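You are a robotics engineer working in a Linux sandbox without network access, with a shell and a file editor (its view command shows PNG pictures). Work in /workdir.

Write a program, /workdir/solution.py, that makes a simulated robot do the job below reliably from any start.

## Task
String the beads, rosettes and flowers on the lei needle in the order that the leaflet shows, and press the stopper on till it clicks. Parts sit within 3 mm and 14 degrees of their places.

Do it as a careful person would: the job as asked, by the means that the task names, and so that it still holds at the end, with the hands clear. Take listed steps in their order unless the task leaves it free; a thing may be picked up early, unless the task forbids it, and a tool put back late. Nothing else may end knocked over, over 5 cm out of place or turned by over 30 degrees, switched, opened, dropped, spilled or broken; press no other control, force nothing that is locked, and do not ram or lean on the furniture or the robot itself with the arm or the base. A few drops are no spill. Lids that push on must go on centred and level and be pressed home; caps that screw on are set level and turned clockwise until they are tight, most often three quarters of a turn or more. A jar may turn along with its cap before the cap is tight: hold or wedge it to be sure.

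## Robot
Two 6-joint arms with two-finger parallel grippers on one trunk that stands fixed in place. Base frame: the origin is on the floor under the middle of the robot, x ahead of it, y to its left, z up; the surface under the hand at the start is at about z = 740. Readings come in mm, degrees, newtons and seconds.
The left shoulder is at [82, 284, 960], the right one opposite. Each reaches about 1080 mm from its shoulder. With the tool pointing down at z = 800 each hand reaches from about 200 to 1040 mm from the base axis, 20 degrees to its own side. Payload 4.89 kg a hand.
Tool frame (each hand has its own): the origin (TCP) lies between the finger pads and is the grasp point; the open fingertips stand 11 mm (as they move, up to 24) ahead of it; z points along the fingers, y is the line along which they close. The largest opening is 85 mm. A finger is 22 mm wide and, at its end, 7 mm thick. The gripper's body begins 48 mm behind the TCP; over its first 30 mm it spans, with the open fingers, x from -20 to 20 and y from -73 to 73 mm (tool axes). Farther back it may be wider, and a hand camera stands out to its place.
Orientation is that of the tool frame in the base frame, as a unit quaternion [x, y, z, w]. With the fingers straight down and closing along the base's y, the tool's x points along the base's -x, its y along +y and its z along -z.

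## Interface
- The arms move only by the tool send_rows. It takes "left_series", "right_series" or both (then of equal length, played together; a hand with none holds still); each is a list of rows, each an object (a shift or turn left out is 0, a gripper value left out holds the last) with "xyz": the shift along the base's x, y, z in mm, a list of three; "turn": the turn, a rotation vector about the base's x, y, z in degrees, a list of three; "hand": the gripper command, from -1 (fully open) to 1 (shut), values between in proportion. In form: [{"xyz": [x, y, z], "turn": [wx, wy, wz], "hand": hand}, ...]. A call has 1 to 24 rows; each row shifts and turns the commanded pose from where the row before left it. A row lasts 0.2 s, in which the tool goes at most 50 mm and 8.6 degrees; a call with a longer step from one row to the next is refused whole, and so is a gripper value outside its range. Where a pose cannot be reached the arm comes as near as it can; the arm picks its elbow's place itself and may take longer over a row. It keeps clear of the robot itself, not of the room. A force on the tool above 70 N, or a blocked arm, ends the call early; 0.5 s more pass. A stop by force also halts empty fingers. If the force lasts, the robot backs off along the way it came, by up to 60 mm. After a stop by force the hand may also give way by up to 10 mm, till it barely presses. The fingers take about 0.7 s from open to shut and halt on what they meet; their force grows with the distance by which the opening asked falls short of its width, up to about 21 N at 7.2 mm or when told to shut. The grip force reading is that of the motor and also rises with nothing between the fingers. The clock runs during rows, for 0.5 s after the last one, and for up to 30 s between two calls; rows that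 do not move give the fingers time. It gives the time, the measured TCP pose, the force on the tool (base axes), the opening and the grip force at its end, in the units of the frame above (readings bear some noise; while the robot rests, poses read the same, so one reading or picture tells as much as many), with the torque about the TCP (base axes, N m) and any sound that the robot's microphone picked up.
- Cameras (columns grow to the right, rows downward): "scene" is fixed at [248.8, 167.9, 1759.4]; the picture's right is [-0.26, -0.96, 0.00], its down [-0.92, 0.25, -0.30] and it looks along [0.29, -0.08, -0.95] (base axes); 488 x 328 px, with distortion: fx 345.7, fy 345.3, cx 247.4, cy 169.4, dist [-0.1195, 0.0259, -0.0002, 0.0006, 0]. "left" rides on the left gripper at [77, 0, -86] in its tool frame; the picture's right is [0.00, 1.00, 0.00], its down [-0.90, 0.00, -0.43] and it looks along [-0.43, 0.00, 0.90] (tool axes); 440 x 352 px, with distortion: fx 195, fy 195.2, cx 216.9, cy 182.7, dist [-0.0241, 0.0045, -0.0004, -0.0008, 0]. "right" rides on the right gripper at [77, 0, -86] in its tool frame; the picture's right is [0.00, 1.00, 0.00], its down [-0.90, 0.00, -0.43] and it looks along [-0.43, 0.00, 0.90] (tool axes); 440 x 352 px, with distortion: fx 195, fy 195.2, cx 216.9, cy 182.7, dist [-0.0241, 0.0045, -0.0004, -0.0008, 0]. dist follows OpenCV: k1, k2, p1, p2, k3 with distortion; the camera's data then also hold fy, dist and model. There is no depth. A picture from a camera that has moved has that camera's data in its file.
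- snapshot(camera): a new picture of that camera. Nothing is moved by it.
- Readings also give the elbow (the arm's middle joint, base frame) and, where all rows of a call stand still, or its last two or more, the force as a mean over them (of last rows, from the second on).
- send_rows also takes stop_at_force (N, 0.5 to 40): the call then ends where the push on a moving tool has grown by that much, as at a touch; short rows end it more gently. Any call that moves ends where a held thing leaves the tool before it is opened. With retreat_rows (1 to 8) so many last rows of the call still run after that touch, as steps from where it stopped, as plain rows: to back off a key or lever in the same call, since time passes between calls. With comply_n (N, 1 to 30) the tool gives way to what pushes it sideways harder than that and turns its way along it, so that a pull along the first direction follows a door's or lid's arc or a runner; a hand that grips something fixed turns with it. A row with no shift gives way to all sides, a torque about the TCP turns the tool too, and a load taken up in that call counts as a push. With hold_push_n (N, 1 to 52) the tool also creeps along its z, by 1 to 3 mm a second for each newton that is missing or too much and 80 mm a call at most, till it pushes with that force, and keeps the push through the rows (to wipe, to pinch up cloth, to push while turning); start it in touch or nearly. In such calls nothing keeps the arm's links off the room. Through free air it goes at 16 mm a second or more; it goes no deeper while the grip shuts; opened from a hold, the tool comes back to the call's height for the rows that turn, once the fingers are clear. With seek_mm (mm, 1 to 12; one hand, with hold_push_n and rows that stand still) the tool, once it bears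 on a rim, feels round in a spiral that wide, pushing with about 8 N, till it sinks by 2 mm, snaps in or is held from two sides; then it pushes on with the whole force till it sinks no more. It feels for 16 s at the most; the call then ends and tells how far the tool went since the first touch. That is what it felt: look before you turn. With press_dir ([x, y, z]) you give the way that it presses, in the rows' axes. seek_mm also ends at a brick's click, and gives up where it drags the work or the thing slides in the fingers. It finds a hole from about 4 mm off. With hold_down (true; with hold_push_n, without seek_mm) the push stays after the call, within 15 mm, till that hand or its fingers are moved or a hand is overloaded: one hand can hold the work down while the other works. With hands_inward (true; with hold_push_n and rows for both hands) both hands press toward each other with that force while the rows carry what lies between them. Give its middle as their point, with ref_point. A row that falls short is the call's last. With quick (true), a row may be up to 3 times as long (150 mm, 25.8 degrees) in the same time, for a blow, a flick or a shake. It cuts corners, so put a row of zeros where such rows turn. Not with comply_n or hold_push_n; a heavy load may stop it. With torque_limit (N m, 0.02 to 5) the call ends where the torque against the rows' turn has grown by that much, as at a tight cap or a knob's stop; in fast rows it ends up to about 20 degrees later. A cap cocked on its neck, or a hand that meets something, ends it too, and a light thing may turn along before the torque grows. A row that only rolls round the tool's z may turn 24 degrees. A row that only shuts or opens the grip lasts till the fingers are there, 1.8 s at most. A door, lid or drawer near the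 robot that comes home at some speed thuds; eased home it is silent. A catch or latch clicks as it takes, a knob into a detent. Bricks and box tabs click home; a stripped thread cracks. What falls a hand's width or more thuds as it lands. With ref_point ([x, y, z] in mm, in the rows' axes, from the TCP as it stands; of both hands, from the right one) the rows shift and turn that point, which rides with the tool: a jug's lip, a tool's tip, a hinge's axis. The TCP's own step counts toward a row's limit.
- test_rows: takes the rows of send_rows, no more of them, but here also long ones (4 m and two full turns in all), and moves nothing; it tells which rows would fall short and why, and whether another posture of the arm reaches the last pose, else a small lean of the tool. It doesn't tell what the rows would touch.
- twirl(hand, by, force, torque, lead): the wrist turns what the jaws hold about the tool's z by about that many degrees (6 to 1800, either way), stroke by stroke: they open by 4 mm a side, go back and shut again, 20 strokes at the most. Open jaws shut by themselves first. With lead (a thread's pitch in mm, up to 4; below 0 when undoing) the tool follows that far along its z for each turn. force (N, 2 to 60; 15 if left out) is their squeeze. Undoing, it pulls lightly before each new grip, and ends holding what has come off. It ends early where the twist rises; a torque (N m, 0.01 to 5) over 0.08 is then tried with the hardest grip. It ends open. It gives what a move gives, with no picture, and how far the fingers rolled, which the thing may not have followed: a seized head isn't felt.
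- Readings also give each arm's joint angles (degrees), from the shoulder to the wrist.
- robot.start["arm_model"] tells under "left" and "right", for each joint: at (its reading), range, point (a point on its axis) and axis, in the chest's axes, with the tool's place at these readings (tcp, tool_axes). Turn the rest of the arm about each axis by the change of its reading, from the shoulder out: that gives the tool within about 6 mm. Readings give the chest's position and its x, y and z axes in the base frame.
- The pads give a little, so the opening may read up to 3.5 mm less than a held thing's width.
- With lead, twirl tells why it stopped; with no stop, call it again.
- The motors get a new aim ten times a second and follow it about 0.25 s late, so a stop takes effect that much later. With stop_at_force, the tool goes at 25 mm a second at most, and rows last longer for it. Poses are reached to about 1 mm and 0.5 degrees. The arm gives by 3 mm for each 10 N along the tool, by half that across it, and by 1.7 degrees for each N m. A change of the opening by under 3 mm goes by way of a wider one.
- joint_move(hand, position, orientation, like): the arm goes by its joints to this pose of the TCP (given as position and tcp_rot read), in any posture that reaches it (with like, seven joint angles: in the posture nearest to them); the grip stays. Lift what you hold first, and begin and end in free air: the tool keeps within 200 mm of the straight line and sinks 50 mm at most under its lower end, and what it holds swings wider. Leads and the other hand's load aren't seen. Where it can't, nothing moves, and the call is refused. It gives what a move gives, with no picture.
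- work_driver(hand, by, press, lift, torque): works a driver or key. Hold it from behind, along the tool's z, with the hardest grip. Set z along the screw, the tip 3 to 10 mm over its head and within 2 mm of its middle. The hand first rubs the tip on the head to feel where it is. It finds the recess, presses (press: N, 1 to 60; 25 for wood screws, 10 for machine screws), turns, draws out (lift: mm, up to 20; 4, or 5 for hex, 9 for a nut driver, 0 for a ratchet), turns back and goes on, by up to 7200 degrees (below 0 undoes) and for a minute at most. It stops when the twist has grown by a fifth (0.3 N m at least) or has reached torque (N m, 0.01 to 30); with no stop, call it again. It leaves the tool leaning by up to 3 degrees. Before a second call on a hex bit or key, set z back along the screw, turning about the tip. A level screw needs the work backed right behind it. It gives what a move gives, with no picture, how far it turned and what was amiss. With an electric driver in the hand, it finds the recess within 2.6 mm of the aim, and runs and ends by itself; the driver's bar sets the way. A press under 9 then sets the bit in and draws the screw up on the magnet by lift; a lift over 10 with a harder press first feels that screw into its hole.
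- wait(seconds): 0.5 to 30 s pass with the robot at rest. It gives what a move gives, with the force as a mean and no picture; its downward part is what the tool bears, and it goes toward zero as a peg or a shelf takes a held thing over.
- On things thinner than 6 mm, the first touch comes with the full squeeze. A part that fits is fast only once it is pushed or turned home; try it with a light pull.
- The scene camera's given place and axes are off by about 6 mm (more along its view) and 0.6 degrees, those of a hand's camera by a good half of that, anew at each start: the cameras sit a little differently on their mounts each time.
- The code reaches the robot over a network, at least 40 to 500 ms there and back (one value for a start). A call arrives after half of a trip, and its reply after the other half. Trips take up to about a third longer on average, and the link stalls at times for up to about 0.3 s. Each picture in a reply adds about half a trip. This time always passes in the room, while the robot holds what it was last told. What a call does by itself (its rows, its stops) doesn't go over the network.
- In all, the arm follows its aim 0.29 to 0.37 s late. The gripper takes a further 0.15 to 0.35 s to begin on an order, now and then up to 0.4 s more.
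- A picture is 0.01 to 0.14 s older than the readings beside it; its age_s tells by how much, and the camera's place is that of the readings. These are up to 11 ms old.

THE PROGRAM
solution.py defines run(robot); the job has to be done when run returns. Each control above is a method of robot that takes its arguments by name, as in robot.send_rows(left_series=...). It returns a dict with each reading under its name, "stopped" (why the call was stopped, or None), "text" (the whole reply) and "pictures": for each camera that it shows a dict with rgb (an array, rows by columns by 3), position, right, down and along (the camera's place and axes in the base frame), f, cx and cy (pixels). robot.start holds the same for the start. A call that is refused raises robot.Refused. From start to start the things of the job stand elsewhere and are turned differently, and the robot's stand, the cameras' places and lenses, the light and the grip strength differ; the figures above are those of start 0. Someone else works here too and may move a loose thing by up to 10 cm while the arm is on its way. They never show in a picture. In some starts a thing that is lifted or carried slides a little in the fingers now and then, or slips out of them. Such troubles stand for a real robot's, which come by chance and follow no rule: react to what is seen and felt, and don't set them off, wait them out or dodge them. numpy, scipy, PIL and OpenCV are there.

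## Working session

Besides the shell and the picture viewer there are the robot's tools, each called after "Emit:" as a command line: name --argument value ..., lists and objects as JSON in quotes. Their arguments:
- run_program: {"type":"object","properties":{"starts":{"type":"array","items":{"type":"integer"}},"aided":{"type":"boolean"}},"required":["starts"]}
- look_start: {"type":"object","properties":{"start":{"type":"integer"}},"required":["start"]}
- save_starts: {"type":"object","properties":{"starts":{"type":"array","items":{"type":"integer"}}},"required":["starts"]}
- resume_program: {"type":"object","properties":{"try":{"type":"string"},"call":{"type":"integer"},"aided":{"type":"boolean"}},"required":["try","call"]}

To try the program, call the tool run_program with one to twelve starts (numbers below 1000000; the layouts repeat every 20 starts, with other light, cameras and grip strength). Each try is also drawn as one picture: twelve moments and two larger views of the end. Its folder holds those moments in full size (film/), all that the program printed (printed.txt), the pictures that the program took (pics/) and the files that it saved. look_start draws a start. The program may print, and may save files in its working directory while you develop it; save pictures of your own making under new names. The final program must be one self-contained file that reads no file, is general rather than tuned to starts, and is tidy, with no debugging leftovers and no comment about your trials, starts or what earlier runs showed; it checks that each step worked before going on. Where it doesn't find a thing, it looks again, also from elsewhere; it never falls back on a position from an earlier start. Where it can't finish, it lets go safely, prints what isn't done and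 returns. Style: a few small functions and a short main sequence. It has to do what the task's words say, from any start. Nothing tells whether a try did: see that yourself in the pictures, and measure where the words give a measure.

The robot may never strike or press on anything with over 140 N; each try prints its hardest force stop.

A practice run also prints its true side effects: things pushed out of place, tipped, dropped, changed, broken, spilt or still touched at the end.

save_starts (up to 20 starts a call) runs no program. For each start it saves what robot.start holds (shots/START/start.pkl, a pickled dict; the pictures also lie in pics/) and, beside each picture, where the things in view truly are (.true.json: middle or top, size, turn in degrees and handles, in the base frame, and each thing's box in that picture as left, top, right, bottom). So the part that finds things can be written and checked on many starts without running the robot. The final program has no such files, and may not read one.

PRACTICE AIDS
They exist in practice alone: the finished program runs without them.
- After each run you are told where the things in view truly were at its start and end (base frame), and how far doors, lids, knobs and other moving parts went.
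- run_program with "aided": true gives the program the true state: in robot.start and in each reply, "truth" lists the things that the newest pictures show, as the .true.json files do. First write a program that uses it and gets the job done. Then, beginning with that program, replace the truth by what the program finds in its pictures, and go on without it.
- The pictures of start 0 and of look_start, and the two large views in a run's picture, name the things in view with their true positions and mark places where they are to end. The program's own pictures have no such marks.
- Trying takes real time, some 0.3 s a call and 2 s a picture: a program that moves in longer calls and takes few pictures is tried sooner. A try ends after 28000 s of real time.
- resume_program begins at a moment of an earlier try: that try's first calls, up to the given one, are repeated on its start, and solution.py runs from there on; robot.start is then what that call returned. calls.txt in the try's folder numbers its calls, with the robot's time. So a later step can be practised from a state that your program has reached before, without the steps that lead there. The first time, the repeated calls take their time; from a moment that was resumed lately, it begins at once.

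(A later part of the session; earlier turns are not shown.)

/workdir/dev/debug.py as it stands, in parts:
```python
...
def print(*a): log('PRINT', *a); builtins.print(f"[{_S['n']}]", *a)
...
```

Emit:
run_program --starts '[80,81,82,83,84,85,86,87,88,89]'

```text
start 80: the program ran to its end; ended at 804 s after 535 calls; force stops 0; side effects: none; picture: runs/029_start80/film.png
truly, at the start (base frame, mm): glass bead middle [755.0, 250.0, 747.0], turned -38.0 degrees; ribbon rosette middle [670.0, 198.0, 762.0], turned -73.0 degrees; lei flower middle [570.0, -261.0, 761.0], turned -56.0 degrees; pearl bead middle [513.0, -122.0, 757.0], turned 63.0 degrees; ribbon rosette middle [670.0, 290.0, 762.0], turned -22.0 degrees; lei flower middle [670.0, -176.0, 761.0], turned -5.0 degrees; glass bead middle [500.0, 267.0, 757.0], turned -78.0 degrees; ribbon rosette middle [570.0, 198.0, 762.0], turned 29.0 degrees; lei flower middle [570.0, -176.0, 761.0], turned 46.0 degrees; pearl bead middle [470.0, 118.0, 747.0], turned -109.0 degrees; ribbon rosette middle [570.0, 290.0, 762.0], turned 80.0 degrees; lei flower middle [670.0, -261.0, 761.0], turned 97.0 degrees; glass bead middle [670.0, 358.0, 748.0], turned 173.0 degrees; needle stopper middle [737.0, -276.0, 760.0], turned -40.0 degrees; strand petal board middle [620.0, -193.0, 751.0], turned -90.0 degrees; lei needle stand middle [610.0, 10.0, 820.0], turned -90.0 degrees
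truly, at the end (base frame, mm): glass bead middle [610.0, 13.0, 875.0], turned -38.0 degrees; ribbon rosette middle [609.0, 14.0, 835.0], turned -1.0 degrees; lei flower middle [609.0, 13.0, 791.0], turned 2.0 degrees; pearl bead middle [609.0, 13.0, 801.0], turned 70.0 degrees; ribbon rosette middle [609.0, 14.0, 860.0], turned 45.0 degrees; lei flower middle [609.0, 14.0, 816.0], turned -44.0 degrees; glass bead middle [609.0, 14.0, 825.0], turned -68.0 degrees; ribbon rosette middle [609.0, 13.0, 810.0], turned -42.0 degrees; lei flower middle [609.0, 14.0, 841.0], turned 97.0 degrees; pearl bead middle [609.0, 13.0, 850.0], turned -117.0 degrees; ribbon rosette middle [609.0, 13.0, 786.0], turned -88.0 degrees; lei flower middle [609.0, 13.0, 865.0], turned 135.0 degrees; needle stopper middle [609.0, 13.0, 895.0], turned -34.0 degrees; strand rosette board middle [621.0, 213.0, 751.0], turned -90.0 degrees; strand petal board middle [620.0, -193.0, 751.0], turned -90.0 degrees

start 81: the program ran to its end; ended at 919 s after 519 calls; force stops 0; side effects: none; picture: runs/029_start81/film.png
truly, at the start (base frame, mm): glass bead middle [502.0, -15.0, 750.0], turned -106.0 degrees; ribbon rosette middle [673.0, 203.0, 762.0], turned -76.0 degrees; lei flower middle [574.0, -265.0, 761.0], turned -55.0 degrees; pearl bead middle [467.0, -59.0, 747.0], turned 166.0 degrees; ribbon rosette middle [679.0, 295.0, 762.0], turned -25.0 degrees; lei flower middle [672.0, -177.0, 761.0], turned -4.0 degrees; glass bead middle [762.0, 268.0, 747.0], turned -96.0 degrees; ribbon rosette middle [573.0, 209.0, 762.0], turned 26.0 degrees; lei flower middle [572.0, -180.0, 761.0], turned 47.0 degrees; pearl bead middle [599.0, -354.0, 747.0],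 turned -79.0 degrees; ribbon rosette middle [579.0, 301.0, 762.0], turned 77.0 degrees; lei flower middle [674.0, -262.0, 761.0], turned 98.0 degrees; glass bead middle [686.0, 383.0, 747.0], turned 172.0 degrees; needle stopper middle [670.0, -82.0, 760.0], turned 37.0 degrees; strand petal board middle [622.0, -196.0, 751.0], turned -89.0 degrees; lei needle stand middle [610.0, 10.0, 820.0], turned -90.0 degrees
truly, at the end (base frame, mm): glass bead middle [609.0, 8.0, 875.0], turned -107.0 degrees; ribbon rosette middle [609.0, 8.0, 835.0], turned 1.0 degrees; lei flower middle [609.0, 8.0, 791.0], turned -1.0 degrees; pearl bead middle [609.0, 8.0, 850.0], turned 166.0 degrees; ribbon rosette middle [609.0, 8.0, 860.0], turned 45.0 degrees; lei flower middle [608.0, 8.0, 816.0], turned -46.0 degrees; glass bead middle [608.0, 8.0, 825.0], turned -116.0 degrees; ribbon rosette middle [609.0, 8.0, 786.0], turned -91.0 degrees; lei flower middle [609.0, 8.0, 841.0], turned 91.0 degrees; ribbon rosette middle [609.0, 8.0, 810.0], turned -46.0 degrees; lei flower middle [609.0, 8.0, 865.0], turned 135.0 degrees; needle stopper middle [609.0, 9.0, 895.0], turned 59.0 degrees; strand rosette board middle [624.0, 221.0, 751.0], turned -93.0 degrees; strand petal board middle [622.0, -196.0, 751.0], turned -89.0 degrees

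start 82: the program ran to its end; ended at 850 s after 537 calls; force stops 0; side effects: none; picture: runs/029_start82/film.png
truly, at the start (base frame, mm): glass bead middle [906.0, 312.0, 748.0], turned -77.0 degrees; ribbon rosette middle [820.0, 198.0, 762.0], turned -73.0 degrees; lei flower middle [711.0, -266.0, 761.0], turned -60.0 degrees; pearl bead middle [691.0, 5.0, 750.0], turned -18.0 degrees; ribbon rosette middle [820.0, 290.0, 762.0], turned -22.0 degrees; lei flower middle [817.0, -188.0, 761.0], turned -9.0 degrees; glass bead middle [856.0, 86.0, 757.0], turned -83.0 degrees; ribbon rosette middle [720.0, 198.0, 762.0], turned 29.0 degrees; lei flower middle [717.0, -182.0, 761.0], turned 42.0 degrees; pearl bead middle [607.0, 84.0, 747.0], turned -178.0 degrees; ribbon rosette middle [720.0, 290.0, 762.0], turned 80.0 degrees; lei flower middle [811.0, -273.0, 761.0], turned 93.0 degrees; glass bead middle [832.0, 33.0, 750.0], turned -38.0 degrees; needle stopper middle [851.0, -109.0, 761.0], turned 104.0 degrees; strand rosette board middle [770.0, 213.0, 751.0], turned -90.0 degrees; strand petal board middle [766.0, -202.0, 751.0], turned -94.0 degrees
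truly, at the end (base frame, mm): ribbon rosette middle [759.0, 9.0, 860.0], turned 44.0 degrees; lei flower middle [759.0, 9.0, 791.0], turned 2.0 degrees; ribbon rosette middle [759.0, 9.0, 835.0], turned 0.0 degrees; lei flower middle [759.0, 9.0, 816.0], turned -45.0 degrees; ribbon rosette middle [759.0, 9.0, 811.0], turned -43.0 degrees; lei flower middle [759.0, 9.0, 841.0], turned 90.0 degrees; ribbon rosette middle [759.0, 9.0, 786.0], turned -88.0 degrees; lei flower middle [759.0, 10.0, 865.0], turned 135.0 degrees; glass bead middle [759.0, 9.0, 875.0], turned 82.0 degrees; needle stopper middle [759.0, 9.0, 895.0], turned 95.0 degrees; strand rosette board middle [770.0, 213.0, 751.0], turned -90.0 degrees; strand petal board middle [766.0, -203.0, 751.0], turned -94.0 degrees

start 83: the program ran to its end; ended at 982 s after 526 calls; force stops 0; side effects: none; picture: runs/029_start83/film.png
truly, at the start (base frame, mm): glass bead middle [420.0, 345.0, 747.0], turned 105.0 degrees; ribbon rosette middle [620.0, 298.0, 762.0], turned -73.0 degrees; lei flower middle [520.0, -161.0, 761.0], turned -56.0 degrees; pearl bead middle [610.0, -246.0, 747.0], turned 65.0 degrees; ribbon rosette middle [620.0, 390.0, 762.0], turned -22.0 degrees; lei flower middle [620.0, -76.0, 761.0], turned -5.0 degrees; glass bead middle [483.0, 114.0, 750.0], turned -92.0 degrees; ribbon rosette middle [520.0, 299.0, 762.0], turned 29.0 degrees; lei flower middle [520.0, -76.0, 761.0], turned 46.0 degrees; pearl bead middle [417.0, -151.0, 748.0], turned -79.0 degrees; ribbon rosette middle [520.0, 391.0, 762.0], turned 80.0 degrees; lei flower middle [620.0, -161.0, 761.0], turned 97.0 degrees; glass bead middle [451.0, 168.0, 750.0], turned -33.0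 degrees; needle stopper middle [422.0, 206.0, 750.0], turned 13.0 degrees; strand rosette board middle [570.0, 313.0, 751.0], turned -90.0 degrees; strand petal board middle [570.0, -93.0, 751.0], turned -90.0 degrees
truly, at the end (base frame, mm): ribbon rosette middle [559.0, 108.0, 860.0], turned 45.0 degrees; lei flower middle [559.0, 109.0, 866.0], turned -45.0 degrees; ribbon rosette middle [559.0, 108.0, 786.0], turned -87.0 degrees; lei flower middle [559.0, 108.0, 816.0], turned -42.0 degrees; glass bead middle [560.0, 109.0, 875.0], turned -97.0 degrees; ribbon rosette middle [559.0, 109.0, 835.0], turned 1.0 degrees; lei flower middle [559.0, 109.0, 841.0], turned 91.0 degrees; ribbon rosette middle [559.0, 108.0, 811.0], turned -42.0 degrees; lei flower middle [559.0, 108.0, 791.0], turned -177.0 degrees; needle stopper middle [559.0, 109.0, 895.0], turned 14.0 degrees; strand rosette board middle [568.0, 312.0, 751.0], turned -90.0 degrees; lei needle stand middle [559.0, 109.0, 820.0], turned -90.0 degrees; strand cutting mat middle [570.0, 109.0, 741.0], turned -90.0 degrees; strand petal board middle [570.0, -93.0, 751.0], turned -90.0 degrees

start 84: the program ran to its end; ended at 972 s after 607 calls; force stops 0; side effects: none; picture: runs/029_start84/film.png
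truly, at the start (base frame, mm): glass bead middle [757.0, 127.0, 748.0], turned 100.0 degrees; ribbon rosette middle [670.0, 199.0, 762.0], turned -73.0 degrees; lei flower middle [570.0, -261.0, 761.0], turned -56.0 degrees; pearl bead middle [485.0, -303.0, 747.0], turned 143.0 degrees; ribbon rosette middle [670.0, 291.0, 762.0], turned -22.0 degrees; lei flower middle [670.0, -176.0, 762.0], turned -5.0 degrees; glass bead middle [614.0, 388.0, 747.0], turned -170.0 degrees; ribbon rosette middle [570.0, 199.0, 762.0], turned 29.0 degrees; lei flower middle [570.0, -176.0, 761.0], turned 46.0 degrees; pearl bead middle [711.0, -57.0, 749.0], turned 154.0 degrees; ribbon rosette middle [570.0, 291.0, 762.0], turned 80.0 degrees; lei flower middle [670.0, -261.0, 761.0], turned 97.0 degrees; glass bead middle [755.0, 275.0, 747.0], turned 145.0 degrees; needle stopper middle [464.0, -17.0, 750.0], turned -70.0 degrees; strand petal board middle [620.0, -193.0, 751.0], turned -90.0 degrees; lei needle stand middle [610.0, 10.0, 820.0], turned -90.0 degrees
truly, at the end (base frame, mm): glass bead middle [610.0, 11.0, 825.0], turned -118.0 degrees; ribbon rosette middle [610.0, 12.0, 860.0], turned 45.0 degrees; lei flower middle [611.0, 11.0, 791.0], turned 1.0 degrees; pearl bead middle [610.0, 11.0, 850.0], turned 148.0 degrees; ribbon rosette middle [611.0, 11.0, 835.0], turned 0.0 degrees; lei flower middle [610.0, 11.0, 816.0], turned -43.0 degrees; ribbon rosette middle [611.0, 11.0, 810.0], turned -46.0 degrees; lei flower middle [611.0, 11.0, 841.0], turned 91.0 degrees; pearl bead middle [611.0, 11.0, 801.0], turned 68.0 degrees; ribbon rosette middle [610.0, 12.0, 786.0], turned -91.0 degrees; lei flower middle [610.0, 11.0, 865.0], turned 136.0 degrees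; glass bead middle [610.0, 11.0, 875.0], turned 144.0 degrees; needle stopper middle [610.0, 11.0, 895.0], turned -138.0 degrees; strand rosette board middle [620.0, 213.0, 751.0], turned -90.0 degrees; strand petal board middle [620.0, -193.0, 751.0], turned -90.0 degrees
Trying again: the stopper has slipped out of the fingers.

start 85: the program ran to its end; ended at 1162 s after 656 calls; force stops 0; side effects: none; picture: runs/029_start85/film.png
truly, at the start (base frame, mm): glass bead middle [436.0, 260.0, 749.0], turned -122.0 degrees; ribbon rosette middle [620.0, 248.0, 762.0], turned -73.0 degrees; lei flower middle [520.0, -210.0, 761.0], turned -56.0 degrees; pearl bead middle [645.0, 9.0, 750.0], turned 59.0 degrees; ribbon rosette middle [620.0, 341.0, 762.0], turned -22.0 degrees; lei flower middle [620.0, -125.0, 761.0], turned -5.0 degrees; glass bead middle [610.0, 440.0, 747.0], turned 10.0 degrees; ribbon rosette middle [520.0, 249.0, 762.0], turned 29.0 degrees; lei flower middle [520.0, -125.0, 761.0], turned 46.0 degrees; pearl bead middle [411.0, 165.0, 747.0], turned 128.0 degrees; ribbon rosette middle [520.0, 341.0, 762.0], turned 80.0 degrees; lei flower middle [620.0, -210.0, 761.0], turned 97.0 degrees; glass bead middle [488.0, 102.0, 750.0], turned -92.0 degrees; needle stopper middle [539.0, -23.0, 760.0], turned -80.0 degrees; lei needle stand middle [560.0, 60.0, 820.0], turned -90.0 degrees; strand cutting mat middle [570.0, 60.0, 741.0], turned -90.0 degrees
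truly, at the end (base frame, mm): ribbon rosette middle [560.0, 62.0, 860.0], turned 45.0 degrees; lei flower middle [560.0, 61.0, 865.0], turned -44.0 degrees; ribbon rosette middle [561.0, 61.0, 811.0], turned -44.0 degrees; lei flower middle [561.0, 61.0, 816.0], turned -44.0 degrees; ribbon rosette middle [560.0, 61.0, 835.0], turned 0.0 degrees; lei flower middle [560.0, 61.0, 841.0], turned 90.0 degrees; ribbon rosette middle [561.0, 61.0, 786.0], turned -90.0 degrees; lei flower middle [560.0, 61.0, 791.0], turned 180.0 degrees; glass bead middle [561.0, 62.0, 875.0], turned -73.0 degrees; needle stopper middle [560.0, 61.0, 895.0], turned -66.0 degrees; strand rosette board middle [570.0, 263.0, 751.0], turned -90.0 degrees; strand petal board middle [570.0, -142.0, 751.0], turned -90.0 degrees; lei needle stand middle [560.0, 61.0, 820.0], turned -90.0 degrees; strand cutting mat middle [570.0, 61.0, 741.0], turned -90.0 degrees
Trying again: the left hand was held up on its way.
Trying again: the left hand was held up on its way.
Trying again: the left hand was held up on its way.
Trying again: the left hand was held up on its way.
Trying again: the stopper has moved.

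start 86: the program ran to its end; ended at 772 s after 487 calls; force stops 0; side effects: none; picture: runs/029_start86/film.png
truly, at the start (base frame, mm): glass bead middle [562.0, 47.0, 747.0], turned 34.0 degrees; ribbon rosette middle [770.0, 149.0, 762.0], turned -73.0 degrees; lei flower middle [670.0, -310.0, 761.0], turned -56.0 degrees; pearl bead middle [816.0, -162.0, 757.0], turned 126.0 degrees; ribbon rosette middle [770.0, 241.0, 762.0], turned -22.0 degrees; lei flower middle [770.0, -225.0, 761.0], turned -5.0 degrees; glass bead middle [804.0, 64.0, 757.0], turned -171.0 degrees; ribbon rosette middle [670.0, 149.0, 762.0], turned 29.0 degrees; lei flower middle [670.0, -225.0, 761.0], turned 46.0 degrees; pearl bead middle [562.0, -159.0, 747.0], turned 54.0 degrees; ribbon rosette middle [670.0, 241.0, 762.0], turned 80.0 degrees; lei flower middle [770.0, -310.0, 761.0], turned 97.0 degrees; glass bead middle [587.0, -45.0, 747.0], turned -76.0 degrees; needle stopper middle [829.0, -78.0, 753.0], turned 166.0 degrees; strand rosette board middle [720.0, 163.0, 751.0], turned -90.0 degrees; lei needle stand middle [710.0, -40.0, 820.0], turned -90.0 degrees
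truly, at the end (base frame, mm): ribbon rosette middle [708.0, -40.0, 860.0], turned 45.0 degrees; lei flower middle [708.0, -40.0, 791.0], turned -2.0 degrees; ribbon rosette middle [709.0, -40.0, 835.0], turned -1.0 degrees; lei flower middle [708.0, -40.0, 816.0], turned -48.0 degrees; glass bead middle [709.0, -40.0, 875.0], turned -157.0 degrees; ribbon rosette middle [708.0, -40.0, 786.0], turned -92.0 degrees; lei flower middle [708.0, -40.0, 841.0], turned 92.0 degrees; ribbon rosette middle [709.0, -40.0, 811.0], turned -47.0 degrees; lei flower middle [709.0, -41.0, 865.0], turned 135.0 degrees; needle stopper middle [709.0, -40.0, 895.0], turned 158.0 degrees; strand petal board middle [720.0, -244.0, 751.0], turned -90.0 degrees; strand rosette board middle [719.0, 164.0, 751.0], turned -90.0 degrees; lei needle stand middle [709.0, -40.0, 820.0], turned -90.0 degrees

start 87: the program ran to its end; ended at 783 s after 515 calls; force stops 0; side effects: none; picture: runs/029_start87/film.png
truly, at the start (base frame, mm): glass bead middle [869.0, 181.0, 757.0], turned -172.0 degrees; ribbon rosette middle [820.0, 248.0, 762.0], turned -73.0 degrees; lei flower middle [720.0, -211.0, 761.0], turned -56.0 degrees; pearl bead middle [903.0, -101.0, 749.0], turned -176.0 degrees; ribbon rosette middle [820.0, 340.0, 762.0], turned -22.0 degrees; lei flower middle [820.0, -126.0, 761.0], turned -5.0 degrees; glass bead middle [636.0, 373.0, 747.0], turned 118.0 degrees; ribbon rosette middle [720.0, 248.0, 762.0], turned 29.0 degrees; lei flower middle [720.0, -126.0, 761.0], turned 46.0 degrees; pearl bead middle [853.0, 5.0, 750.0], turned -8.0 degrees; ribbon rosette middle [720.0, 340.0, 762.0], turned 80.0 degrees; lei flower middle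 [820.0, -211.0, 761.0], turned 97.0 degrees; glass bead middle [878.0, 106.0, 750.0], turned -175.0 degrees; needle stopper middle [635.0, 25.0, 750.0], turned -154.0 degrees; strand rosette board middle [770.0, 263.0, 751.0], turned -90.0 degrees; strand petal board middle [770.0, -143.0, 751.0], turned -90.0 degrees
truly, at the end (base frame, mm): glass bead middle [759.0, 58.0, 875.0], turned -172.0 degrees; ribbon rosette middle [759.0, 59.0, 810.0], turned -46.0 degrees; lei flower middle [760.0, 58.0, 865.0], turned -45.0 degrees; ribbon rosette middle [759.0, 58.0, 835.0], turned 1.0 degrees; lei flower middle [759.0, 58.0, 816.0], turned -46.0 degrees; ribbon rosette middle [759.0, 58.0, 860.0], turned 45.0 degrees; lei flower middle [759.0, 58.0, 841.0], turned 91.0 degrees; ribbon rosette middle [759.0, 59.0, 786.0], turned -92.0 degrees; lei flower middle [759.0, 59.0, 791.0], turned 178.0 degrees; needle stopper middle [759.0, 59.0, 895.0], turned -162.0 degrees; strand rosette board middle [770.0, 263.0, 751.0], turned -90.0 degrees; strand petal board middle [770.0, -143.0, 751.0], turned -90.0 degrees; lei needle stand middle [759.0, 59.0, 820.0], turned -90.0 degrees; strand cutting mat middle [770.0, 59.0, 741.0], turned -90.0 degrees

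start 88: the program ran to its end; ended at 849 s after 553 calls; force stops 0; side effects: none; picture: runs/029_start88/film.png
truly, at the start (base frame, mm): glass bead middle [777.0, 168.0, 750.0], turned 60.0 degrees; ribbon rosette middle [720.0, 298.0, 762.0], turned -73.0 degrees; lei flower middle [620.0, -161.0, 761.0], turned -56.0 degrees; pearl bead middle [530.0, -200.0, 747.0], turned -85.0 degrees; ribbon rosette middle [720.0, 390.0, 762.0], turned -22.0 degrees; lei flower middle [720.0, -76.0, 761.0], turned -5.0 degrees; glass bead middle [576.0, 132.0, 750.0], turned 112.0 degrees; ribbon rosette middle [620.0, 299.0, 762.0], turned 29.0 degrees; lei flower middle [620.0, -76.0, 761.0], turned 46.0 degrees; pearl bead middle [788.0, -119.0, 757.0], turned 167.0 degrees; ribbon rosette middle [620.0, 391.0, 762.0], turned 80.0 degrees; lei flower middle [720.0, -161.0, 761.0], turned 97.0 degrees; glass bead middle [835.0, 318.0, 748.0], turned 57.0 degrees; needle stopper middle [740.0, 142.0, 753.0], turned 69.0 degrees; strand petal board middle [670.0, -93.0, 751.0], turned -90.0 degrees; strand rosette board middle [670.0, 313.0, 751.0], turned -90.0 degrees
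truly, at the end (base frame, mm): glass bead middle [660.0, 111.0, 825.0], turned 160.0 degrees; ribbon rosette middle [659.0, 111.0, 860.0], turned 46.0 degrees; lei flower middle [659.0, 110.0, 865.0], turned -43.0 degrees; pearl bead middle [659.0, 110.0, 850.0], turned -77.0 degrees; ribbon rosette middle [660.0, 111.0, 835.0], turned 1.0 degrees; lei flower middle [660.0, 111.0, 816.0], turned -45.0 degrees; glass bead middle [659.0, 111.0, 875.0], turned 108.0 degrees; ribbon rosette middle [660.0, 111.0, 810.0], turned -45.0 degrees; lei flower middle [660.0, 111.0, 841.0], turned 91.0 degrees; ribbon rosette middle [659.0, 110.0, 786.0], turned -88.0 degrees; lei flower middle [660.0, 111.0, 791.0], turned -180.0 degrees; needle stopper middle [660.0, 110.0, 895.0], turned 87.0 degrees; strand rosette board middle [670.0, 313.0, 751.0], turned -90.0 degrees; lei needle stand middle [660.0, 110.0, 820.0], turned -90.0 degrees; strand cutting mat middle [670.0, 110.0, 741.0], turned -90.0 degrees; strand petal board middle [670.0, -93.0, 751.0], turned -90.0 degrees

start 89: the program ran to its end; ended at 827 s after 521 calls; force stops 0; side effects: none; picture: runs/029_start89/film.png
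truly, at the start (base frame, mm): glass bead middle [506.0, -191.0, 747.0], turned 10.0 degrees; ribbon rosette middle [720.0, 99.0, 762.0], turned -73.0 degrees; lei flower middle [620.0, -360.0, 761.0], turned -56.0 degrees; pearl bead middle [676.0, -448.0, 747.0], turned -111.0 degrees; ribbon rosette middle [720.0, 191.0, 762.0], turned -22.0 degrees; lei flower middle [720.0, -275.0, 761.0], turned -5.0 degrees; glass bead middle [507.0, 40.0, 747.0], turned 38.0 degrees; ribbon rosette middle [620.0, 99.0, 762.0], turned 29.0 degrees; lei flower middle [620.0, -275.0, 761.0], turned 46.0 degrees; pearl bead middle [533.0, -267.0, 747.0], turned 125.0 degrees; ribbon rosette middle [620.0, 191.0, 762.0], turned 80.0 degrees; lei flower middle [720.0, -360.0, 761.0], turned 97.0 degrees; glass bead middle [741.0, -93.0, 750.0], turned -105.0 degrees; needle stopper middle [575.0, -157.0, 752.0], turned -160.0 degrees; strand rosette board middle [670.0, 113.0, 751.0], turned -90.0 degrees; lei needle stand middle [660.0, -90.0, 820.0], turned -90.0 degrees
truly, at the end (base frame, mm): ribbon rosette middle [661.0, -92.0, 835.0], turned 1.0 degrees; lei flower middle [660.0, -92.0, 865.0], turned -44.0 degrees; pearl bead middle [661.0, -92.0, 850.0], turned -106.0 degrees; ribbon rosette middle [660.0, -92.0, 860.0], turned 45.0 degrees; lei flower middle [660.0, -92.0, 816.0], turned -43.0 degrees; ribbon rosette middle [660.0, -92.0, 810.0], turned -45.0 degrees; lei flower middle [661.0, -92.0, 841.0], turned 89.0 degrees; ribbon rosette middle [661.0, -92.0, 786.0], turned -90.0 degrees; lei flower middle [660.0, -92.0, 791.0], turned 180.0 degrees; glass bead middle [660.0, -93.0, 875.0], turned 114.0 degrees; needle stopper middle [660.0, -92.0, 895.0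], turned -65.0 degrees; strand petal board middle [670.0, -294.0, 751.0], turned -90.0 degrees; strand rosette board middle [669.0, 113.0, 751.0], turned -90.0 degrees; lei needle stand middle [660.0, -92.0, 820.0], turned -90.0 degrees; strand cutting mat middle [670.0, -91.0, 741.0], turned -90.0 degrees
Trying again: the pearl bead is not where it was.
```

```bash
cd /workdir; cd tmp; python - <<'E'
import json,glob,numpy as np
run='029_start85'
calls=[l.split() for l in open(f'../runs/{run}/calls.txt')]
snaps=[c for c in calls if 'snapshot' in c]; fs=[f for f in sorted(glob.glob(f'../runs/{run}/pics/*.png')) if '/000_' not in f]
T={int(c[0]):float(c[1]) for c in calls if c and c[0].isdigit()}
# fresh looks = runs of left/right snapshot pairs
pairs=[int(a[0]) for a,b in zip(snaps,snaps[1:]) if int(b[0])==int(a[0])+1]
print([p for p,q in zip(pairs,[-9]+pairs) if p-q>4])
E
```

```text
[2, 238, 268, 298, 328, 608]
```

```bash
cd /workdir && cmp solution.py tmp/final_v9.py && echo same && wc -l solution.py && ls runs | tail -25
```

```text
same
1120 solution.py
026_start69
027_start49
027_start53
027_start57
027_start68
028_start70
028_start71
028_start72
028_start73
028_start74
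028_start75
028_start76
028_start77
028_start78
028_start79
029_start80
029_start81
029_start82
029_start83
029_start84
029_start85
029_start86
029_start87
029_start88
029_start89
```

```bash
cd /workdir && sed -n 1,330p solution.py
```

```text
"""Strings a lei strand: beads, rosettes and flowers onto an upright needle, then the stopper.

Lengths are in mm and angles in degrees, in the base frame unless a name says otherwise.
"""
import re
from dataclasses import dataclass, field, replace
from functools import cache
from itertools import islice, product

import cv2
import numpy as np
from scipy.optimize import least_squares
from scipy.spatial.transform import Rotation

UP = np.array([0.0, 0.0, 1.0])
CAMERA = np.array([77.0, 0.0, -86.0])  # the hand camera in the tool frame
GLINT = cv2.getStructuringElement(cv2.MORPH_ELLIPSE, (7, 7))
RANDOM = np.random.default_rng(0)


class Trouble(Exception):
    """A step could not be done."""


# ---------------------------------------------------------------- geometry

def unit(v):
    return v / np.maximum(np.linalg.norm(v, axis=-1, keepdims=True), 1e-9)


def distance(a, b):
    return np.linalg.norm(np.subtract(a, b), axis=-1)


def heading(angle):
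    """Level unit vectors at these angles from the base's x."""
    angle = np.radians(angle)
    return np.stack([np.cos(angle), np.sin(angle), np.zeros_like(angle)], -1)


def wrap(angle, period=360.0):
    return (angle + period / 2) % period - period / 2


def at_height(point, z):
    return np.array([point[0], point[1], z], float)


def about_z(angle):
    return Rotation.from_euler("z", angle, degrees=True)


def attitude(yaw, pitch=0.0):
    """Fingers down with the camera behind them; pitch swings the fingertips forward."""
    return Rotation.from_euler("ZY", [yaw, 180.0 - pitch], degrees=True)


def grid(centre, half_x, half_y, step):
    """A level grid of points; rows run along x and columns along y."""
    x, y = np.meshgrid(np.arange(-half_x, half_x + step / 2, step),
                       np.arange(-half_y, half_y + step / 2, step), indexing="ij")
    return np.stack([x, y, np.zeros_like(x)], -1) + centre


def fingertip(width):
    """How far the fingertips stand ahead of the TCP at this opening."""
    return np.sqrt(57.0 ** 2 - (width / 2 - 5.2) ** 2) - 33.0


# ---------------------------------------------------------------- pictures

class View:
    """A picture with its camera; mount is the correction (shift, turn) in the camera's axes."""

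    def __init__(self, picture, mount=np.zeros(6), width=None, cast=np.zeros(2)):
        self.picture, self.cast, self.maps = picture, cast, {}
        self.matrix = np.array([[picture["f"], 0, picture["cx"] - 0.5],
                                [0, picture["fy"], picture["cy"] - 0.5], [0, 0, 1]])
        self.dist = np.array(picture["dist"], float)
        colour = np.log(picture["rgb"].astype(np.float32) + 12)
        self.light, self.hue = colour.mean(2), colour[..., ::2] - colour[..., 1:2]
        self.matt = cv2.morphologyEx(self.light, cv2.MORPH_OPEN, GLINT)  # the light without small glints
        self.unhidden = self.beside_gripper(width)
        self.remount(mount)

    def remount(self, mount):
        axes = Rotation.from_matrix(np.array([self.picture[k] for k in ("right", "down", "along")]).T)
        self.eye = self.picture["position"] + axes.apply(mount[:3])
        self.axes = (axes * Rotation.from_rotvec(mount[3:], degrees=True)).as_matrix()

    def project(self, points):
        local = (points - self.eye) @ self.axes
        x, y = np.moveaxis(local[..., :2] / np.maximum(local[..., 2:], 1e-3), -1, 0)
        k1, k2, p1, p2, k3 = self.dist
        r = np.minimum(x * x + y * y, 3.0)
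        gain = 1 + r * (k1 + r * (k2 + r * k3))
        bent = np.stack([x * gain + 2 * p1 * x * y + p2 * (r + 2 * x * x),
                         y * gain + 2 * p2 * x * y + p1 * (r + 2 * y * y)], -1)
        return bent * np.diag(self.matrix)[:2] + self.matrix[:2, 2]

    def rays(self, pixels):
        flat = cv2.undistortPoints(np.reshape(pixels, (-1, 1, 2)), self.matrix, self.dist)[:, 0]
        return unit(np.c_[flat, np.ones(len(flat))]) @ self.axes.T

    def apart(self, a, b):
        """The distance between two points across the line of sight."""
        return np.linalg.norm(np.cross(a - b, unit(self.eye - b)))

    def sample(self, image, points):
        """The image's values where a two-dimensional array of points shows."""
        pixels = np.clip(self.project(points), -9, 999).astype(np.float32)
        return cv2.remap(image, pixels, None, cv2.INTER_LINEAR, borderMode=cv2.BORDER_REPLICATE)

    def beside_gripper(self, width):
        """1 where the picture shows the room, 0 where it may show the gripper."""
        mask = np.zeros(self.light.shape, np.float32)
        mask[3:-3, 3:-3] = 1
        if width is not None:
            gap, tip = width * 0.72 - 9, 203 + (85 - width) * -0.22
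            side = np.array([(230, 262), (gap + 55, tip), (gap, tip), (gap, 290), (0, 290), (0, 360), (230, 360)])
            for sign in (1, -1):
                cv2.fillPoly(mask, [np.int32(side * (sign, 1) + (self.matrix[0, 2], 0))], 0)
        return mask


def track_texture(views, centre):
    """Pairs of views with the pixels at which both show the same spots near the table."""
    ground, maps, pairs = grid(centre, 250, 250, 1.0), [], []
    for view in views:
        grey = view.sample(view.light, ground)
        grey = cv2.GaussianBlur(grey, (0, 0), 1) - cv2.GaussianBlur(grey, (0, 0), 8)
        usable = cv2.erode(np.uint8(view.sample(view.unhidden, ground)), np.ones((21, 21)))
        maps.append((view, np.uint8(128 + 127 * np.tanh(5 * grey)), usable))
    for i, (first, a, usable_a) in enumerate(maps):
        for second, b, usable_b in maps[:i]:
            p = cv2.goodFeaturesToTrack(a, 250, 0.01, 8, mask=usable_a & usable_b, blockSize=7)
            if p is None:
                continue
            q = cv2.calcOpticalFlowPyrLK(a, b, p, None, winSize=(17, 17))[0]
            back = cv2.calcOpticalFlowPyrLK(b, a, q, None, winSize=(17, 17))[0]
            good = (np.linalg.norm(back - p, axis=2) < 0.3) & (np.linalg.norm(q - p, axis=2) < 25)
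            if good.sum() >= 10:
                p, q = (ground[0, 0] + np.c_[spots[good][:, ::-1], np.zeros(good.sum())] for spots in (p, q))
                pairs.append((first, second, first.project(p), second.project(q)))
    return pairs


def calibrate(views, centre):
    """The camera's mount that makes the views agree, and the table's height as they show it."""
    def misses(mount):
        for view in views:
            view.remount(mount)
        out = []
        for a, b, p, q in pairs:
            u, w, base = a.rays(p), b.rays(q), unit(b.eye - a.eye)
            m, n = np.cross(base, u), np.cross(base, w)
            out.append(a.matrix[0, 0] * np.sum(m * w, 1) / np.sqrt(np.sum(m * m + n * n, 1)))
        return np.concatenate(out)

    mount = np.zeros(6)
    for softness in (1.0, 0.15):
        pairs = track_texture(views, centre)
        if len(pairs) < 6:
            raise Trouble("the views show too little to calibrate a hand camera")
        mount = least_squares(misses, mount, loss="cauchy", f_scale=softness).x
    if np.median(np.abs(misses(mount))) > 0.4:
        raise Trouble("a hand camera's views do not agree")
    heights = []
    for a, b, p, q in pairs:
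        u, w = a.rays(p), b.rays(q)
        n = np.cross(u, w)
        heights.extend(a.eye[2] + u[:, 2] * np.sum(np.cross(b.eye - a.eye, w) * n, 1) / np.sum(n * n, 1))
    levels = np.arange(-6, 6, 0.1) + centre[2]
    support = [np.sum(np.exp(-((np.array(heights) - z) / 0.7) ** 2)
                      + np.exp(-((np.array(heights) - z - 10.0) / 0.7) ** 2)) for z in levels]
    return mount, levels[np.argmax(support)]


# ---------------------------------------------------------------- the things of the job

def circle(radius, count=24):
    return radius * heading(np.arange(count) * 360.0 / count)


def rectangle(half_x, half_y):
    corners = np.array([(1, -1, 0), (1, 1, 0), (-1, 1, 0), (-1, -1, 0)]) * (half_x, half_y, 0)
    return np.concatenate([np.linspace(a, b, 12, endpoint=False) for a, b in zip(corners, np.roll(corners, -1, 0))])


def flower_outline():
    half = np.array([(6.2, 6.2, 0), (9, 8.1, 0), (12, 8.6, 0), (15, 7.7, 0), (18, 5.2, 0), (21.5, 0, 0)])
    petal = np.vstack([half * (1, -1, 1), half[-2:0:-1]])
    return np.vstack([about_z(angle).apply(petal) for angle in (0, 90, 180, 270)])


@cache
def loop_ends(outside):
    """Points so far outside the ends of a rosette's six blue loops."""
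    end = heading(np.linspace(-60, 60, 5)) * (10.3 + outside, 4.1 + outside, 0)
    return np.vstack([about_z(angle + side).apply(end + (middle, 0, 0))
                      for angle, middle in ((-33, 15.7), (0, 17.7), (33, 15.7)) for side in (0, 180)])


@dataclass(frozen=True, eq=False)
class Kind:
    """What a thing looks like: a plate with an outline, or a round body with a profile."""
    name: str
    hue: tuple  # log(red / green) and log(blue / green), beside the grey boards
    radius: float  # of the patch that has this hue
    height: float
    outline: np.ndarray = None
    profile: np.ndarray = None  # (radius, height) pairs
    width: float = 0.0  # in the grip
    pale: float = 0.0  # how much being brighter than its ground tells
    bore: bool = True
    narrow: int = 45  # a plate is narrowest across this yaw,
    period: int = 90  # and looks the same again after this turn

    @property
    def flat(self):
        return self.outline is not None

    @property
    def extent(self):
        return max(self.width * 0.68, self.radius)


BEAD = np.array([(np.sqrt(81 - z * z), z) for z in np.linspace(-7, 7, 15)])
GLASS = Kind("glass bead", (-0.42, -0.06), 8, 14, profile=BEAD, width=17.2)
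PEARL = Kind("pearl bead", (0.05, -0.10), 8, 14, profile=BEAD, width=17.2, pale=0.3)
STOPPER = Kind("stopper", (0.20, -1.15), 8, 20, width=16.2, bore=False,
               profile=np.array([(8, -10), (8, 2.5), (7.1, 6.3), (5.1, 10)]))
ROSETTE = Kind("rosette", (0.07, 0.70), 7, 6, circle(7.4), width=41.2, narrow=0, period=180)
PURPLE = Kind("purple flower", (0.45, 0.49), 17, 5, flower_outline(), width=32.6)
BLUE = Kind("blue flower", (-0.32, 0.17), 17, 5, flower_outline(), width=32.6)
PINK = Kind("pink flower", (0.52, 0.15), 17, 5, flower_outline(), width=32.6)
PEG = Kind("peg", (0.16, -0.28), 6, 6)
BRASS = Kind("collar", (0.15, -0.55), 7, 0)
DISC = Kind("needle stand", (-0.39, -0.09), 42, 10, circle(42, 72), pale=0.5, bore=False)
MAT = Kind("mat", (-0.48, -0.27), 60, 0, rectangle(125, 60), bore=False)
FELT = Kind("board", (0.0, 0.0), 120, 0, rectangle(122, 124), bore=False)
PAPER = Kind("leaflet", (-0.05, 0.05), 30, 0, rectangle(155, 210), bore=False)


@dataclass(eq=False)
class Thing:
    kind: Kind
    centre: np.ndarray
    turn: Rotation = field(default_factory=Rotation.identity)
    score: float = 0.0

    @property
    def axis(self):
        return self.turn.apply(UP)

    @property
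    def yaw(self):
        x, y, _ = self.turn.apply((1, 0, 0))
        return np.degrees(np.arctan2(y, x))


def likeness(view, kind):
    """A picture that is the brighter, the more a pixel looks like this kind of thing."""
    if kind not in view.maps:
        hue = np.array(kind.hue)
        eased = np.eye(2) - np.outer(unit(hue), hue) / (0.25 + np.linalg.norm(hue))  # gloss and shade dull a hue
        unlike = np.linalg.norm((view.hue - view.cast - hue) @ eased, axis=2)
        view.maps = {kind: np.float32(kind.pale * view.light - unlike)}
    return view.maps[kind]


def median_over(views, ground, picture_of):
    """The median of what the views show at these points; NaN where none shows them."""
    stack = np.array([picture_of(view) for view in views])
    stack[np.array([view.sample(view.unhidden, ground) < 0.99 for view in views])] = np.nan
    stack.sort(axis=0)
    middle = np.maximum(np.isfinite(stack).sum(0) - 1, 0) // 2
    return np.take_along_axis(stack, middle[None], 0)[0]


def standing_out(view, kind, ground):
    """How much a patch of this kind's hue and size stands out at each point of the ground grid."""
    step = ground[1, 0, 0] - ground[0, 0, 0]
    size, margin = kind.radius / step, 0.8 * min(kind.radius, 11) / step

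    def on_ring(picture, radius):
        smooth = cv2.GaussianBlur(picture, (0, 0), 0.4 * margin)
        return np.array([np.roll(smooth, shift, (0, 1)) for shift in np.int32(np.round(circle(radius, 8)[:, :2]))])

    like, hue = view.sample(likeness(view, kind), ground), view.sample(view.hue, ground)
    lead = on_ring(like, size - margin).mean(0) - np.sort(on_ring(like, size + margin), 0)[-3:].mean(0)
    off = np.linalg.norm(on_ring(hue, size - margin).mean(0) - np.float32(view.cast + kind.hue), axis=2)
    return lead * np.exp(-(off / (0.1 + 0.3 * np.linalg.norm(kind.hue))) ** 2)


def spots(views, kind, middle):
    """Places round the middle of the table where a thing of this kind seems to lie, best first."""
    grounds = [grid(middle + height * UP, 300, 520, 2) for height in ((9, 21) if kind.flat else (12,))]
    scores = np.nan_to_num([median_over(views, ground, lambda view: standing_out(view, kind, ground))
                            for ground in grounds])
    best_near = cv2.dilate(scores.max(0), np.ones((int(1.5 * kind.radius) | 1,) * 2))
    found = [Thing(kind, grounds[level][i, j].copy(), score=scores[level, i, j])
             for level, i, j in np.argwhere((scores >= best_near) & (scores > 0.01))]
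    return sorted(found, key=lambda thing: -thing.score)


def silhouette(kind, centres, turns, eye):
    """Points, outward normals and weights along the edge seen from the eye, for many poses."""
    sight = unit(centres.mean(0) - eye)
    axes, centres = turns[:, None, :, 2], centres[:, None]
    if kind.flat:
        corners = kind.outline @ turns.transpose(0, 2, 1)
        side = np.roll(corners, -1, 1) - corners
        points, facing = centres + corners + side / 2, np.sign(np.sum(axes * (eye - centres), 2, keepdims=True))
        outward = facing * np.cross(side, unit(eye - points))
        face = np.sign(np.sum(outward * axes, 2, keepdims=True))
        return points + face * axes * kind.height / 2, unit(outward), np.linalg.norm(outward, axis=2)
    across = unit(np.cross(sight, (0, 1, 0.01)))
    ways = circle(1.0, 20)[:, :2] @ np.array([across, np.cross(sight, across)])
    along = np.sum(ways * axes, 2, keepdims=True)
    radius, height = kind.profile.T
    outermost = np.argmax(radius * np.sqrt(np.maximum(1 - along ** 2, 0)) + height * along, 2)[..., None]
    corners = centres + radius[outermost] * unit(ways - along * axes) + height[outermost] * axes
    side = np.roll(corners, -1, 1) - corners
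    normals = np.tile(unit(ways + np.roll(ways, -1, 0)), (2, 1))
    weights = np.tile(np.linalg.norm(np.cross(side, sight), axis=2), 2)
    return np.concatenate([corners + 0.25 * side, corners + 0.75 * side], 1), normals, weights


def contrast(view, picture, inner, outer, soft):
```

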